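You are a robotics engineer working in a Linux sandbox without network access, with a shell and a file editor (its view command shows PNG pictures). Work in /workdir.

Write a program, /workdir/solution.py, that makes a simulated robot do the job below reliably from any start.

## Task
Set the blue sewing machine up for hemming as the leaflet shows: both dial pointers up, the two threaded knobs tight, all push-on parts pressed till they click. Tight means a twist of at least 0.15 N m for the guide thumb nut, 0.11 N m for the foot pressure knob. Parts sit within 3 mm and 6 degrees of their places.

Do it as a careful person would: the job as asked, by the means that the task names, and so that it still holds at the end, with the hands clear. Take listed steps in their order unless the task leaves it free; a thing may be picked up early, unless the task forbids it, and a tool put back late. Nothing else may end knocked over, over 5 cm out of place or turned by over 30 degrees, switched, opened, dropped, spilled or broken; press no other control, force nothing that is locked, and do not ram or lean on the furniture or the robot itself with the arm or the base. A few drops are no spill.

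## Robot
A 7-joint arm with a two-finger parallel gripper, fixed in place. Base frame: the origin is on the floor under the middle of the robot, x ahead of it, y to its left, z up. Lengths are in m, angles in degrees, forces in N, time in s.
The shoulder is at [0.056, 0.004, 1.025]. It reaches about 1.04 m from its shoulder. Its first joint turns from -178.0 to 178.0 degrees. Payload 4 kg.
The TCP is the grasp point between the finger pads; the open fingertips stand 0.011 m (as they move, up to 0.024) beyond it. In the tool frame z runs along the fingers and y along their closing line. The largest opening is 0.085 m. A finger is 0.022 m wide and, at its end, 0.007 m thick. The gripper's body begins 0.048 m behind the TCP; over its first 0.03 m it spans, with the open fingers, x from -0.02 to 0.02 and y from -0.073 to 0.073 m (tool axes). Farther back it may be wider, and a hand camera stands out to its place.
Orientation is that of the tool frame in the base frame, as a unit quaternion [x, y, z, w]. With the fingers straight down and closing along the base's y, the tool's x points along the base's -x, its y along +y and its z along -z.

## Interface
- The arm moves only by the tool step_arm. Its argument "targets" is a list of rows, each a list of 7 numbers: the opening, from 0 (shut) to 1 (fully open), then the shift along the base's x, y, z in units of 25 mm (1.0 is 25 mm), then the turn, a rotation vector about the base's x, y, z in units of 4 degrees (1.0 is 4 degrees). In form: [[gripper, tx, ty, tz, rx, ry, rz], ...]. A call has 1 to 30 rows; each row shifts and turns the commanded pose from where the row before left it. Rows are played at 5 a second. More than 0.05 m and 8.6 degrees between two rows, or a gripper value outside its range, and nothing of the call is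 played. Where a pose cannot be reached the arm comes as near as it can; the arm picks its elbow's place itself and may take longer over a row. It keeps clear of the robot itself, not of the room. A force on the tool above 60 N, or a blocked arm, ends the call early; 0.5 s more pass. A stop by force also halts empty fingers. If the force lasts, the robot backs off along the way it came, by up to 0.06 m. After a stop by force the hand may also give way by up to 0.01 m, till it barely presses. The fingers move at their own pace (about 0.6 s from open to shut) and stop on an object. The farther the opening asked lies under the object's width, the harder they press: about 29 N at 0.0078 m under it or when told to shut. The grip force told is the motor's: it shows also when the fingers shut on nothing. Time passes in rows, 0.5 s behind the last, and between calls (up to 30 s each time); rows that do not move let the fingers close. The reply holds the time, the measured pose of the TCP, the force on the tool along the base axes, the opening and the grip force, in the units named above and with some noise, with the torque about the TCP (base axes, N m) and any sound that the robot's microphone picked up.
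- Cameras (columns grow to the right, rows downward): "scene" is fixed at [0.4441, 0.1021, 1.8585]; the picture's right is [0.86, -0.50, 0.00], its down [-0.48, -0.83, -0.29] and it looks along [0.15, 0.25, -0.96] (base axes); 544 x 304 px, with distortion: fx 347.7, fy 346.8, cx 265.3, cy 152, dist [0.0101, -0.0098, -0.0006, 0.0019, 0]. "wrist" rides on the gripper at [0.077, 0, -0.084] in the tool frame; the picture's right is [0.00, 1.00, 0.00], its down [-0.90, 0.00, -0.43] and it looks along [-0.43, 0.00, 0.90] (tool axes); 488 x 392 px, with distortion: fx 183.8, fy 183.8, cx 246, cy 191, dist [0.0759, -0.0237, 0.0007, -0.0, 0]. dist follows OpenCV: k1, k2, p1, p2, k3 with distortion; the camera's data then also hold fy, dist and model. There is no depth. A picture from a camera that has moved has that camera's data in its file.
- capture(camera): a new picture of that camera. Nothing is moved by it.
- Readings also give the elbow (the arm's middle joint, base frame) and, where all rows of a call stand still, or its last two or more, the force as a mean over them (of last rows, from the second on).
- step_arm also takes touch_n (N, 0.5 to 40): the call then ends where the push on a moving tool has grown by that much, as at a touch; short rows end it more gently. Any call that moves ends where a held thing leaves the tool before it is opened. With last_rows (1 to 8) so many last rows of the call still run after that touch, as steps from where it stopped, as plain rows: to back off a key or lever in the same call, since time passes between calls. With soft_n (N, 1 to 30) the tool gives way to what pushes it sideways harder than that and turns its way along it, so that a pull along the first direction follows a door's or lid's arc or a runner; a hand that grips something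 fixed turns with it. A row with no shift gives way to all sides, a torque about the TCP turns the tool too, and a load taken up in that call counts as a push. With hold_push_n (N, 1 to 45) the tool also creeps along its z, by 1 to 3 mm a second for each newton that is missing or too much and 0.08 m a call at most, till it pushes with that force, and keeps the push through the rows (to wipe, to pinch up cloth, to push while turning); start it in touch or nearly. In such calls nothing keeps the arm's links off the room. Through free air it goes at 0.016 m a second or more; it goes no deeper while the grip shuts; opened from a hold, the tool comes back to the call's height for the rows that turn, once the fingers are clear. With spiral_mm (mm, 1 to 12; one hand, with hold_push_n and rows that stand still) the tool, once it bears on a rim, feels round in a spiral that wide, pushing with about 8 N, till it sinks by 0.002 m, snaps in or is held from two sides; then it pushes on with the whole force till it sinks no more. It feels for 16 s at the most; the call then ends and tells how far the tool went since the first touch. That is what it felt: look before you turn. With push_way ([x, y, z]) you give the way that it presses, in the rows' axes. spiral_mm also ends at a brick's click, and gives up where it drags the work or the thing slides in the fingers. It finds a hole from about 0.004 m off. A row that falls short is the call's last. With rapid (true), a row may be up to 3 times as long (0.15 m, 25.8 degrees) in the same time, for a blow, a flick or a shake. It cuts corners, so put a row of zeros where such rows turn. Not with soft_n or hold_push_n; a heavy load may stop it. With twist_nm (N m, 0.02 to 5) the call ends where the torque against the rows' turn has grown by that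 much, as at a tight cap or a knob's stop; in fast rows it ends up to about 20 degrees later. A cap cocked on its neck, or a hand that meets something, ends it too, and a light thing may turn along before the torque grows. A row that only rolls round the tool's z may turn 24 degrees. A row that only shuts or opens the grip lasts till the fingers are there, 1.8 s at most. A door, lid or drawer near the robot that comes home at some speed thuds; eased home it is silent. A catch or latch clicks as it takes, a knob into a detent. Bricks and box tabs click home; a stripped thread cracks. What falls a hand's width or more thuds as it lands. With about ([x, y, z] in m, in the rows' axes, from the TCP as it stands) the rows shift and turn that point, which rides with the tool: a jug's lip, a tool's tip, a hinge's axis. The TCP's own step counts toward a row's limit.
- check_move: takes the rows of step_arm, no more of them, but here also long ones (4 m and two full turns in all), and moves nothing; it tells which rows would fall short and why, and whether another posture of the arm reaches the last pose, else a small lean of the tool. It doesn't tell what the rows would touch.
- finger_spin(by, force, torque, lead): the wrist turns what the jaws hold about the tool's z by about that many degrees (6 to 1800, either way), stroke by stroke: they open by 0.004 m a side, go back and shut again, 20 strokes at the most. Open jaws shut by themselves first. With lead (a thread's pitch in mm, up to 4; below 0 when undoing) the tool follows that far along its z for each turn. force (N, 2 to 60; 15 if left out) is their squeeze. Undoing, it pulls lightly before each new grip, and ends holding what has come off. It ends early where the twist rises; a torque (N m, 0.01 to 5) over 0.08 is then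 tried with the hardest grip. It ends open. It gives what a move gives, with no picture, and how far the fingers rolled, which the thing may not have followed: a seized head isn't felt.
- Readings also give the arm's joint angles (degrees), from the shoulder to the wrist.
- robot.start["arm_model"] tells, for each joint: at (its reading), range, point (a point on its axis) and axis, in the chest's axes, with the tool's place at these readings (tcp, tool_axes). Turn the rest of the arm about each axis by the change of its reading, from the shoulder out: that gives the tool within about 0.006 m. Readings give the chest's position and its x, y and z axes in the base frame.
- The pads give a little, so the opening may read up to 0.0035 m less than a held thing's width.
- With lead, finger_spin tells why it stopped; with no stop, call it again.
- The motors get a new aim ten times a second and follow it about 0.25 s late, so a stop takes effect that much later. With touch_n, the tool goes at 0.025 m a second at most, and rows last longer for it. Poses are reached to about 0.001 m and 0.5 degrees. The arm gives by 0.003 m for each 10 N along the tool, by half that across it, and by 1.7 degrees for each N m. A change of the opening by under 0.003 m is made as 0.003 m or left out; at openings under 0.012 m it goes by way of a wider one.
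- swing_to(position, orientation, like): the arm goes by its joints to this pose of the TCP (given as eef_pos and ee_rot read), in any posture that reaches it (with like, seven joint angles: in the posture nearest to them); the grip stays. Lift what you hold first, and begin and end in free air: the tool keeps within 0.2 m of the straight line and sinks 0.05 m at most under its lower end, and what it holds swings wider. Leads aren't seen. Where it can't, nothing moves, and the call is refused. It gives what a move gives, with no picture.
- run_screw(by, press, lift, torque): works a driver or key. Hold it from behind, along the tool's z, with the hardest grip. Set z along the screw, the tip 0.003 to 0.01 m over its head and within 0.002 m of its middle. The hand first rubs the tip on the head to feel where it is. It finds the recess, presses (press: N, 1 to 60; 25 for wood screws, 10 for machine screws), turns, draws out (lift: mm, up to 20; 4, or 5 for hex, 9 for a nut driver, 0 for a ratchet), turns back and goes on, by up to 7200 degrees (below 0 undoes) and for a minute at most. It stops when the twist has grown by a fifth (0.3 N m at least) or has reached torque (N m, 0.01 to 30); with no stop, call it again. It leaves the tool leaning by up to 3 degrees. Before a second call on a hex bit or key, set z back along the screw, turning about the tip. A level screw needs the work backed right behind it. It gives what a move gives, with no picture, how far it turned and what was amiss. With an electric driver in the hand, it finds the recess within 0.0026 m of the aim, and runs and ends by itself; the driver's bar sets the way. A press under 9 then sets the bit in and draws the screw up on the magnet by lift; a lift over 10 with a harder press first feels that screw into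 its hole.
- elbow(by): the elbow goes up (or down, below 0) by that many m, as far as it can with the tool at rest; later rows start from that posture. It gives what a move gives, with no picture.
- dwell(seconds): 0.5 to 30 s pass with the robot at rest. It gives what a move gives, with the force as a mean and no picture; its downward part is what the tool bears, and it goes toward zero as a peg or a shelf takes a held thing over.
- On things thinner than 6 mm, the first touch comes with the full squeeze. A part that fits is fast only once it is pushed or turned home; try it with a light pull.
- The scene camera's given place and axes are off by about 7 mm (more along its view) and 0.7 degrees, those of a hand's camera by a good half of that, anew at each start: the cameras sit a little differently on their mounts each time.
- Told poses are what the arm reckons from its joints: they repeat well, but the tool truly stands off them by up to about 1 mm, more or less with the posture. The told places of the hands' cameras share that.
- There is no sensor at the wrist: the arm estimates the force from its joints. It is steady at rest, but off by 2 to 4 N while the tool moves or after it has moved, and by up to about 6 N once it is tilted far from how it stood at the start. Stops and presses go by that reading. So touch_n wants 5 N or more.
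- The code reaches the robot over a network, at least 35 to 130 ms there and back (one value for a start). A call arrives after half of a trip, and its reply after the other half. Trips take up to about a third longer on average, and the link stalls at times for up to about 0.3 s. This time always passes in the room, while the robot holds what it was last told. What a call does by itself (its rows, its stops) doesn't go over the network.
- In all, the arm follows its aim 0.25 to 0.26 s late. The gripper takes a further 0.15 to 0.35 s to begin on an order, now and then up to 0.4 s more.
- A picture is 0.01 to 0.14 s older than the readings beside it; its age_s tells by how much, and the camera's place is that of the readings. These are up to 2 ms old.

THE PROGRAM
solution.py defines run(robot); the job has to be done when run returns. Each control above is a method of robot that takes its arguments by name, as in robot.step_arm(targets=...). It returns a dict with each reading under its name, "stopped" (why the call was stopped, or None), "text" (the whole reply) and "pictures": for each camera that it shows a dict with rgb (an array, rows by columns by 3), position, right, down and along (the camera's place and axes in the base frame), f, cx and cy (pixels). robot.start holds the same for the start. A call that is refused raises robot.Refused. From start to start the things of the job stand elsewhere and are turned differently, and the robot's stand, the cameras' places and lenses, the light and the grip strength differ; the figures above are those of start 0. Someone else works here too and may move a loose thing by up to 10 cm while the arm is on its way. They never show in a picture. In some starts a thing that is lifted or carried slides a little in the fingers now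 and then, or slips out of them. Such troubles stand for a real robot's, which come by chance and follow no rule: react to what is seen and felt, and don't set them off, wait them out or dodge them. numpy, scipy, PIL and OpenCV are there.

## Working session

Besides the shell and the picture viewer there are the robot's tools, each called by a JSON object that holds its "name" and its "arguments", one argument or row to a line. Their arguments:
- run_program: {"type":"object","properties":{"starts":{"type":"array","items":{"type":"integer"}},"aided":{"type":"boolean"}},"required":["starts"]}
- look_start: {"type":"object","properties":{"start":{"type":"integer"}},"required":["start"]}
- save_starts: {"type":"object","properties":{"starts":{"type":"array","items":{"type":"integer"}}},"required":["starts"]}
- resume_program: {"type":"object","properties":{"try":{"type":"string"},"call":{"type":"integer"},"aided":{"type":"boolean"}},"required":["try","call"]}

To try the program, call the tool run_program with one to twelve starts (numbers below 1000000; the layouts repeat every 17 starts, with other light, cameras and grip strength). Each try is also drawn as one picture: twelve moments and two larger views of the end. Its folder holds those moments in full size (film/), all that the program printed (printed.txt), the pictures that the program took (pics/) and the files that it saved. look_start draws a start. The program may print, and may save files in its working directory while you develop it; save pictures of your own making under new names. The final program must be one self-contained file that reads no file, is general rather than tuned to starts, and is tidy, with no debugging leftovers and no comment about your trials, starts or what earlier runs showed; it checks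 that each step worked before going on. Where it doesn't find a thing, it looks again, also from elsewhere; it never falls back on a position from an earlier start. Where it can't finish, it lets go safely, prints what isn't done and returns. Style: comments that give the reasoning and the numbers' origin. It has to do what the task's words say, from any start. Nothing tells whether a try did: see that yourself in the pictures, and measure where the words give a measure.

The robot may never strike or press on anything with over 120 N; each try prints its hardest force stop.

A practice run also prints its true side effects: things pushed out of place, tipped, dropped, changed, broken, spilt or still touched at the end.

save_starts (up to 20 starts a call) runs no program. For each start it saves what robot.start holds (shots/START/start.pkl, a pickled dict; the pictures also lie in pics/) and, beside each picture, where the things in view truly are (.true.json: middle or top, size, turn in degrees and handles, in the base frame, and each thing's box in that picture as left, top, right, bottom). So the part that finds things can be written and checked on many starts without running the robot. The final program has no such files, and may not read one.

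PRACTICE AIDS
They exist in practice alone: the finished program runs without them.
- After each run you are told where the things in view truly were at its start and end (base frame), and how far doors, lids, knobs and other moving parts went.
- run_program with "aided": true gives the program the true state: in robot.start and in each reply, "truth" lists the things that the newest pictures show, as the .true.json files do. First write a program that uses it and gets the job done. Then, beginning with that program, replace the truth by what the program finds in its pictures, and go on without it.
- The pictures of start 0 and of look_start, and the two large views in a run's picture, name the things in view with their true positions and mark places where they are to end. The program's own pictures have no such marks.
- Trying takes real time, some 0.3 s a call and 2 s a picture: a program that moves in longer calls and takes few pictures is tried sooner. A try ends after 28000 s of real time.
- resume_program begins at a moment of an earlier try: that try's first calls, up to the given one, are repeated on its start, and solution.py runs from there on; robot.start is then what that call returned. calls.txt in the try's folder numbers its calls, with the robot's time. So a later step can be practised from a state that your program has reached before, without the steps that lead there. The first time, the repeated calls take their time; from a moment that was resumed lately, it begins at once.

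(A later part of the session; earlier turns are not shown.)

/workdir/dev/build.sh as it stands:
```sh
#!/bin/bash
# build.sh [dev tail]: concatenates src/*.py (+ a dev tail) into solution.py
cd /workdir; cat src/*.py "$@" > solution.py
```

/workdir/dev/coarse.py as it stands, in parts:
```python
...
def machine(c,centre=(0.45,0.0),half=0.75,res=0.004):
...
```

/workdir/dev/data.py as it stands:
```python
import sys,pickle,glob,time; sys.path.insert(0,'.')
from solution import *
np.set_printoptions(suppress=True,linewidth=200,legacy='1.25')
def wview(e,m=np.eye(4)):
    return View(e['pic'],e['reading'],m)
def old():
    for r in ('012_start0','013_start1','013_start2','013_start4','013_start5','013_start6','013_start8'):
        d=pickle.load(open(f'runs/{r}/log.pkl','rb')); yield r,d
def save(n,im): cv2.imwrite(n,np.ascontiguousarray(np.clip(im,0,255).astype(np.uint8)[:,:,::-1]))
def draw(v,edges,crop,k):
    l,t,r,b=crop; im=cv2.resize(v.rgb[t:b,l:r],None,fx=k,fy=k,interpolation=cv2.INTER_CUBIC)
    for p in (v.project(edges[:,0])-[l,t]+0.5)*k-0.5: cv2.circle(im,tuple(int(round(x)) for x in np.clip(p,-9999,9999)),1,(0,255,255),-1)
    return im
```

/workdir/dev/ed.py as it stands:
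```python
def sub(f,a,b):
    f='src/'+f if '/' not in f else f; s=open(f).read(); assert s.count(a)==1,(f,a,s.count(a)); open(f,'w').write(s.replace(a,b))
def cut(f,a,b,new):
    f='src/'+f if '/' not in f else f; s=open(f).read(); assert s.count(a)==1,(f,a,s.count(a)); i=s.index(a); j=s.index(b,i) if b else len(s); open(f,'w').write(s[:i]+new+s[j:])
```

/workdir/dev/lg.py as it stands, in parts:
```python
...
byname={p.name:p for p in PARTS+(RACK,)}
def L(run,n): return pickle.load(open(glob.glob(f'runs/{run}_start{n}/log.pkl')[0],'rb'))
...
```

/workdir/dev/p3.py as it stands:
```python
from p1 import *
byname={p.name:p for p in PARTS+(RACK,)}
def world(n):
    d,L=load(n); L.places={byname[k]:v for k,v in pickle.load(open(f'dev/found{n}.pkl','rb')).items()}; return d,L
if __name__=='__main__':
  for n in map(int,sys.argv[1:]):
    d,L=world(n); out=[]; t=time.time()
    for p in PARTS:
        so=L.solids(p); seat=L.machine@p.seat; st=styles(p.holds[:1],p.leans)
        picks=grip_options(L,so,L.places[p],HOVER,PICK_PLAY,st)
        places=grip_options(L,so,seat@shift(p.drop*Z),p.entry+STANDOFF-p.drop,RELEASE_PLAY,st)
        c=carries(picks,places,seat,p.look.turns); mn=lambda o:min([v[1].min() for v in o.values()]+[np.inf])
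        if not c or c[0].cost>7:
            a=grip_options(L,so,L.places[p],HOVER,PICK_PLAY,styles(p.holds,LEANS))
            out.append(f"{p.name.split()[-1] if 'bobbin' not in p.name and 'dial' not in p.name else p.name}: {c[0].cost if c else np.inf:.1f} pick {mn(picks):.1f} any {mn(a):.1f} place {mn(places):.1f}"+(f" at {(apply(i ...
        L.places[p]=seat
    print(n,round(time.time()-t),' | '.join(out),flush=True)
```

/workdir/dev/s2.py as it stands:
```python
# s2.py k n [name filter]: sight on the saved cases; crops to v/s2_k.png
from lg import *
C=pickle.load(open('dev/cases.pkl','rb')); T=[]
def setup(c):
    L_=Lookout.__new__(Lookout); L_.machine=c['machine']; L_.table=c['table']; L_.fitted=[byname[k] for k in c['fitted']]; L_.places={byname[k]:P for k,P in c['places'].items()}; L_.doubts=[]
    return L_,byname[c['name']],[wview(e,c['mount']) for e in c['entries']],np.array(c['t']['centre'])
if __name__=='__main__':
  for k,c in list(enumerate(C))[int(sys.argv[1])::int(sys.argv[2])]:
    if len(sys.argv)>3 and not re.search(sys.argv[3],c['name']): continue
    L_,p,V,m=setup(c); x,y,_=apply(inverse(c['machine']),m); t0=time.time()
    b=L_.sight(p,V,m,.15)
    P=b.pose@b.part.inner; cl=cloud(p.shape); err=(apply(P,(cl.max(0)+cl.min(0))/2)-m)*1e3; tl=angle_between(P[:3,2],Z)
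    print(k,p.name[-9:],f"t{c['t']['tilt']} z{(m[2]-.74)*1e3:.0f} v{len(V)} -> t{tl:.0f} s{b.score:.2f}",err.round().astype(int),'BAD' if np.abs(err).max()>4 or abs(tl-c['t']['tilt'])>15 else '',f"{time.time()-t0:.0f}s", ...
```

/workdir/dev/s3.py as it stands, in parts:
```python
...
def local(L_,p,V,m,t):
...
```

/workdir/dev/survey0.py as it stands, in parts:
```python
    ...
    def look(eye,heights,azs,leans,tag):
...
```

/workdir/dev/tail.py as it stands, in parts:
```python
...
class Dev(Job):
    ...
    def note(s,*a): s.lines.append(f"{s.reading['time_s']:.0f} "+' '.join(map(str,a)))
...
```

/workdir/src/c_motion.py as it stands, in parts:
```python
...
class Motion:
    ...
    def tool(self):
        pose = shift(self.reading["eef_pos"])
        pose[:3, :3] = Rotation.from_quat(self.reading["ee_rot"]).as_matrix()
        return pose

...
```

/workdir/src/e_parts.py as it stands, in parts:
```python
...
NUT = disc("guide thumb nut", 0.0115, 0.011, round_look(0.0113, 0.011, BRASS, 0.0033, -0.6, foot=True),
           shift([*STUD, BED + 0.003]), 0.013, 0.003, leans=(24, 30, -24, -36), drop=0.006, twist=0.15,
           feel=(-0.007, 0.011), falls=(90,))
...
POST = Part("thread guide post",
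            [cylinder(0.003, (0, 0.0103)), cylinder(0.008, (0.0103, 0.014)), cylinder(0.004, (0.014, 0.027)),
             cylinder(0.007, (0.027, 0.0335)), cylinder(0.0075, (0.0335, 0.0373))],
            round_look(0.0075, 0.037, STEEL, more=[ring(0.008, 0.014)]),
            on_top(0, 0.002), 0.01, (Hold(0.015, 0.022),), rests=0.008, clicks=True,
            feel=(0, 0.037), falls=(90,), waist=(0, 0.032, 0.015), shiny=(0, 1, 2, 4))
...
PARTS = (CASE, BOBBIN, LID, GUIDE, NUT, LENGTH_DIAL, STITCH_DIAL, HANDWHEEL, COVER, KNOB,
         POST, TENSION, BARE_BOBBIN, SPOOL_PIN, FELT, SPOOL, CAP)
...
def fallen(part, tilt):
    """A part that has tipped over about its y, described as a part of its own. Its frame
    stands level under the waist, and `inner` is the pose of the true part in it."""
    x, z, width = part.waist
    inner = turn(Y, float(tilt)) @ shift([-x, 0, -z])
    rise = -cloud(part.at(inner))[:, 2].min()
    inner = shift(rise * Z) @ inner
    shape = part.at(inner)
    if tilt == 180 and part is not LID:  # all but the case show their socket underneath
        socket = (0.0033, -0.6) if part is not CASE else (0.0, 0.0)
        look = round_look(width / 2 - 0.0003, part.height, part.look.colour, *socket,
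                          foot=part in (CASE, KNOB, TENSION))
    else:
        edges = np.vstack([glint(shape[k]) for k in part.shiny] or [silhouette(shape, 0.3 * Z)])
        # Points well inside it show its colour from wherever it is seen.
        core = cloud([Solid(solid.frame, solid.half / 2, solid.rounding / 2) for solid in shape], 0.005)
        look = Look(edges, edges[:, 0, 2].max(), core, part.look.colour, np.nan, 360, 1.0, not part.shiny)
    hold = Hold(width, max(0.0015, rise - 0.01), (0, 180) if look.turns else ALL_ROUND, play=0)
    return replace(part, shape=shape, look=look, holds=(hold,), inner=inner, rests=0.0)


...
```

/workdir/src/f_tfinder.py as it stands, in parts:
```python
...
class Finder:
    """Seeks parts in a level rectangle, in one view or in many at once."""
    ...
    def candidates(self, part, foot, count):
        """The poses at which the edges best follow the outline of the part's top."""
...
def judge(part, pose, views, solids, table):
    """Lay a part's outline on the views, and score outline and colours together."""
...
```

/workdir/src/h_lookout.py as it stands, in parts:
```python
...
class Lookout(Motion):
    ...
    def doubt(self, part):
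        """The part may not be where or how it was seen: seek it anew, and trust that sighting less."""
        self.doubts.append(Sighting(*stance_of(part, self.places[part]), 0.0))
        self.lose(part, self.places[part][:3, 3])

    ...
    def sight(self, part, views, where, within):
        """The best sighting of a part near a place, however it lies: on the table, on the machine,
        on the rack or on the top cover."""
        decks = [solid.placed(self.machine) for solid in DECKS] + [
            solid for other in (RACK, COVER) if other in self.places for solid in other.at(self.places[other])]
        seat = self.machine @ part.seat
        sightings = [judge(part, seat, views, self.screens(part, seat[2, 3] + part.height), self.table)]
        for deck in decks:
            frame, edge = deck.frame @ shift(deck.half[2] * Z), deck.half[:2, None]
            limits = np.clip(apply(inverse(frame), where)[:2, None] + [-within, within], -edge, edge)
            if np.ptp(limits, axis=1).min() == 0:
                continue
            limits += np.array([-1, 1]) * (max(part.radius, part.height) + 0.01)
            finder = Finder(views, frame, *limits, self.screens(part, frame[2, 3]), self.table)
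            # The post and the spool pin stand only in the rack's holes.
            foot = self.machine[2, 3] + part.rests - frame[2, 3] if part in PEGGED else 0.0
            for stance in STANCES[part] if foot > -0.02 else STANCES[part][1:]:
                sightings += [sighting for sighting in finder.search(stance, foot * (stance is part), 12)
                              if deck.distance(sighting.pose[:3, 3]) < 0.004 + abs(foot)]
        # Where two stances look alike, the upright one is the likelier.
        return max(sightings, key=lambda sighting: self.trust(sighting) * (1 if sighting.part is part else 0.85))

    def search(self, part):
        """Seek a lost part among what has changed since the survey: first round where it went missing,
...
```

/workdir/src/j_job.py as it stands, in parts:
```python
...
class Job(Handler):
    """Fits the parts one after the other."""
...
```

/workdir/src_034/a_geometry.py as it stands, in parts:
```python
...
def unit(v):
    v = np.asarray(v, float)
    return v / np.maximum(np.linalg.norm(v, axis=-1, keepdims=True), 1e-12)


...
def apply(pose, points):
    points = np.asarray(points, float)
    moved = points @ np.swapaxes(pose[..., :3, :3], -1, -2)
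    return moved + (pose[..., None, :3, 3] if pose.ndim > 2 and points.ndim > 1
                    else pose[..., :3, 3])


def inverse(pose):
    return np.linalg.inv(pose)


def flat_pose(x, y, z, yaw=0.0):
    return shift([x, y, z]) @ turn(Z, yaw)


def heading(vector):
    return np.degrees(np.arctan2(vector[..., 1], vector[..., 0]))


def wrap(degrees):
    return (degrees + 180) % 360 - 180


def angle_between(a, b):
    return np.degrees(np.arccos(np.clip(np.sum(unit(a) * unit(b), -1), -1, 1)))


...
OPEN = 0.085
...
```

```bash
cd /workdir && export OMP_NUM_THREADS=1 OPENBLAS_NUM_THREADS=1; cat > dev/s5.py <<'E'
from s3 import *
for k in map(int,sys.argv[1:]):
    c=C[k]; L_,p,V,m=setup(c); b,scr=local(L_,p,V,m,c['t']); st=b.part
    F=Finder(V,flat_pose(*m[:2],b.pose[2,3]),(-.18,.18),(-.18,.18),scr,L_.table); cs=F.candidates(st,0,200)
    D=[np.linalg.norm(P[:2,3]-b.pose[:2,3]) for P in cs]; i=int(np.argmin(D))
    print(k,p.name,f"local {b.score:.2f} rank {i} dist {D[i]*1e3:.1f} dyaw {wrap(heading(cs[i][:3,0])-heading(b.pose[:3,0])):.0f} judged {judge(st,cs[i],V,scr,L_.table).score:.2f}",len(st.look.edges),np.unique((st.look.edges[:,0,2]*1e3).round()))
E
python3 dev/s5.py 3 12 47 14 26 35 40 48 36 37 38; python3 dev/s3.py 3 12 14 35
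```

```text
3 foot pressure knob local 0.74 rank 6 dist 1.5 dyaw 1 judged 0.73 66 [ 3.  5.  8. 10. 12. 15. 17. 20. 21. 23. 24.]
12 foot pressure knob local 0.63 rank 10 dist 1.9 dyaw -4 judged 0.63 66 [ 3.  5.  8. 10. 12. 15. 17. 20. 21. 23. 24.]
47 foot pressure knob local 0.60 rank 7 dist 4.3 dyaw -4 judged 0.37 66 [ 3.  5.  8. 10. 12. 15. 17. 20. 21. 23. 24.]
14 bare steel bobbin local 0.41 rank 2 dist 6.1 dyaw -108 judged 0.17 58 [14. 19.]
26 bobbin case local 0.78 rank 17 dist 7.2 dyaw 5 judged 0.28 72 [ 4.  6.  8. 10. 13. 16. 18. 20. 22. 25. 26. 28. 29. 30. 31.]
35 guide thumb nut local 0.48 rank 26 dist 0.9 dyaw 179 judged 0.47 62 [ 0.  1.  3.  4.  7.  9. 12. 14. 16. 19. 20. 22. 23.]
40 tension wheel local 0.49 rank 0 dist 0.9 dyaw -4 judged 0.49 66 [ 0.  1.  3.  4.  7.  9. 12. 14. 16. 19. 20. 22. 23.]
48 tension wheel local 0.65 rank 0 dist 1.3 dyaw -175 judged 0.64 66 [ 0.  1.  3.  4.  7.  9. 12. 14. 16. 19. 20. 22. 23.]
36 length dial local 0.66 rank 0 dist 1.3 dyaw 0 judged 0.66 76 [13. 16. 19. 23. 24. 27. 30. 32. 35. 37. 39. 40. 41. 42. 43.]
37 stitch dial local 0.57 rank 0 dist 2.7 dyaw 2 judged 0.64 76 [13. 16. 19. 23. 24. 27. 30. 32. 35. 37. 39. 40. 41. 42. 43.]
38 small handwheel local 0.74 rank 0 dist 0.9 dyaw -0 judged 0.76 76 [23. 27. 30. 31. 34. 37. 41. 44. 46. 49. 51. 52. 54.]
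3 foot pressure knob score 0.74 strange 0.4 share 0.76
12 foot pressure knob score 0.63 strange 0.3 share 0.64
14 bare steel bobbin score 0.41 strange 0.2 share 0.41
35 guide thumb nut score 0.48 strange 3.0 share 0.58
```

View /workdir/v/a.png

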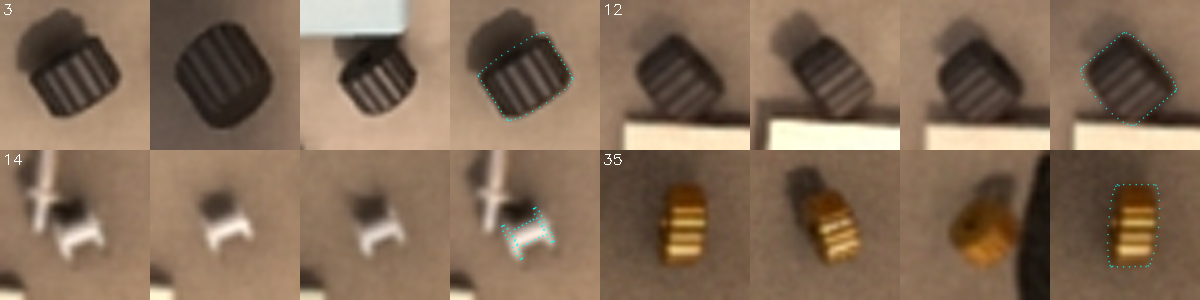

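```bash
cd /workdir && export OMP_NUM_THREADS=1 OPENBLAS_NUM_THREADS=1; python3 - <<'E'
import sys; sys.path.insert(0,'dev')
from ed import *
sub('e_parts.py','''        # Points well inside''','''        edges = edges[edges[:, 2, 2] > -0.3]  # the lower halves of its rims are hidden
        # Points well inside''')
sub('h_lookout.py','foot * (stance is part), 12)','foot * (stance is part), 24)')
E
dev/build.sh dev/tail.py; python3 dev/s5.py 3 12 47 14 26 35 40 48 | cut -c1-90
cat > dev/xdrop.py <<'E'

class XDrop(Dev):
    """practice only: lets chosen parts go somewhere on their first carry; no screwing"""
    def __init__(s,r):
        super().__init__(r); s.todo=None; s.fuse=None
    def screw(s,p): pass
    def insert(s,p):
        if s.todo is None:
            s.rng=np.random.default_rng(int(abs(s.machine[0,3])*1e6)); w=np.array([WEIGHT.get(q.name,1.) for q in PARTS])
            s.todo=list(s.rng.choice(PARTS,NDROP,replace=False,p=w/w.sum()))
        if p in s.todo: s.todo.remove(p); s.fuse=s.rng.choice([0,1,1,2,2,3,4])
        try: super().insert(p)
        finally: s.fuse=None
    def call(s,control,**a):
        if s.fuse is not None and s.held and 'travel' in s.stack:
            s.fuse-=1
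            if s.fuse<0:
                s.fuse=None; P=inverse(s.machine)@s.tool@inverse(s.carry.grasp); s.note('DROP',s.held.name,(P[:3,3]*1e3).round(),round(angle_between(P[:3,2],Z)))
                way=-s.tool[:3,3]+apply(s.machine,[-.05,-.15,0]); way=unit(way*[1,1,0])*0+s.rng.normal(size=3)*[.15,.15,0]+[0,0,.2]; spin=s.rng.normal(size=3)*.25
                return super().call('step_arm',targets=[[(s.carry.width+.006)/OPEN,*way,*spin]]*4)
        return super().call(control,**a)
NDROP=6; WEIGHT={'thread guide post':5,'bare steel bobbin':5,'hem guide':4,'bobbin cover':3,'spool cap':2,'top cover':.5,'spool felt':.5}
DEV=XDrop
E
timeout 560 python3 dev/dry.py 10 3
```

```text
3 foot pressure knob local 0.74 rank 0 dist 1.5 dyaw 1 judged 0.73 54 [10. 12. 15. 17. 20.
12 foot pressure knob local 0.63 rank 11 dist 1.9 dyaw -4 judged 0.63 54 [10. 12. 15. 17. 
47 foot pressure knob local 0.60 rank 2 dist 5.3 dyaw -4 judged 0.41 54 [10. 12. 15. 17. 2
14 bare steel bobbin local 0.41 rank 2 dist 6.1 dyaw -108 judged 0.17 58 [14. 19.]
26 bobbin case local 0.78 rank 4 dist 7.2 dyaw 5 judged 0.28 56 [13. 16. 18. 20. 22. 25. 2
35 guide thumb nut local 0.48 rank 0 dist 0.9 dyaw 179 judged 0.47 40 [ 9. 12. 14. 16. 19.
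40 tension wheel local 0.49 rank 0 dist 0.9 dyaw -4 judged 0.49 44 [ 9. 12. 14. 16. 19. 20
48 tension wheel local 0.65 rank 0 dist 2.7 dyaw -175 judged 0.65 44 [ 9. 12. 14. 16. 19. Traceback (most recent call last):
  File "/workdir/dev/dry.py", line 57, in <module>
    d,L=world(n); f=Fake(n); j=J(f); f.job=j; j.machine=L.machine; j.places=L.places; t=time.time(); print(n,end='')
        ~~~~~^^^
  File "/workdir/dev/p3.py", line 4, in world
    d,L=load(n); L.places={byname[k]:v for k,v in pickle.load(open(f'dev/found{n}.pkl','rb')).items()}; return d,L
        ~~~~^^^
  File "/workdir/dev/p1.py", line 4, in load
    f=glob.glob(f'runs/02[89]_start{n}/log.pkl')[0]; d=pickle.load(open(f,'rb'))
      ~~~~~~~~~~~~~~~~~~~~~~~~~~~~~~~~~~~~~~~~~~^^^
IndexError: list index out of range
```

```bash
cd /workdir && export OMP_NUM_THREADS=1 OPENBLAS_NUM_THREADS=1; (timeout 560 python3 dev/dry.py 27 > v/d1.txt 2>&1 & cat > dev/t_search.py <<'E'
# smoke test of survey + search with a fake robot that replays pictures
from lg import *
d=L('034',41); E=d['log']; S=[e for e in E if e['tag']=='s']
class R: start=d['start']
j=Job(R); j.machine=d['machine']; j.mount=d['mount']; j.table=d['table']; j.first_views=[wview(e,j.mount) for e in S]
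j.places={byname[k]:P for k,P in E[len(S)]['places'].items()}; j.first_places=dict(j.places)
def travel(solids,tool,q): j.cur=min(S,key=lambda e:np.linalg.norm(np.array(e['reading']['eef_pos'])-tool[:3,3])); return True
j.travel=travel; j.grip=lambda g:None; j.snap=lambda:wview(j.cur,j.mount)
for p in (NUT,POST):
    P=j.places[p]; j.doubt(p); t=time.time(); j.search(p); print(p.name,((j.places[p]-P)[:3,3]*1e3).round(1),round(time.time()-t))
E
python3 dev/t_search.py; wait); cat v/d1.txt
```

```text
guide thumb nut [-0.3  0.2  0. ] 19
thread guide post [-0.   0.1  0. ] 3
27  aside hem guide [ 231. -134.] 0.2 0.2;  stroke 12/36/2.2;  stroke 12/12/0.8;  aside hemming thread spool [-223. -238.] 6.0 2.0;The machine is set up.
 => 17 775 492 cpu 132
```

```bash
cd /workdir && dev/build.sh dev/tail.py dev/xdrop.py && python3 -c "import solution"
```

```text
(no output)
```

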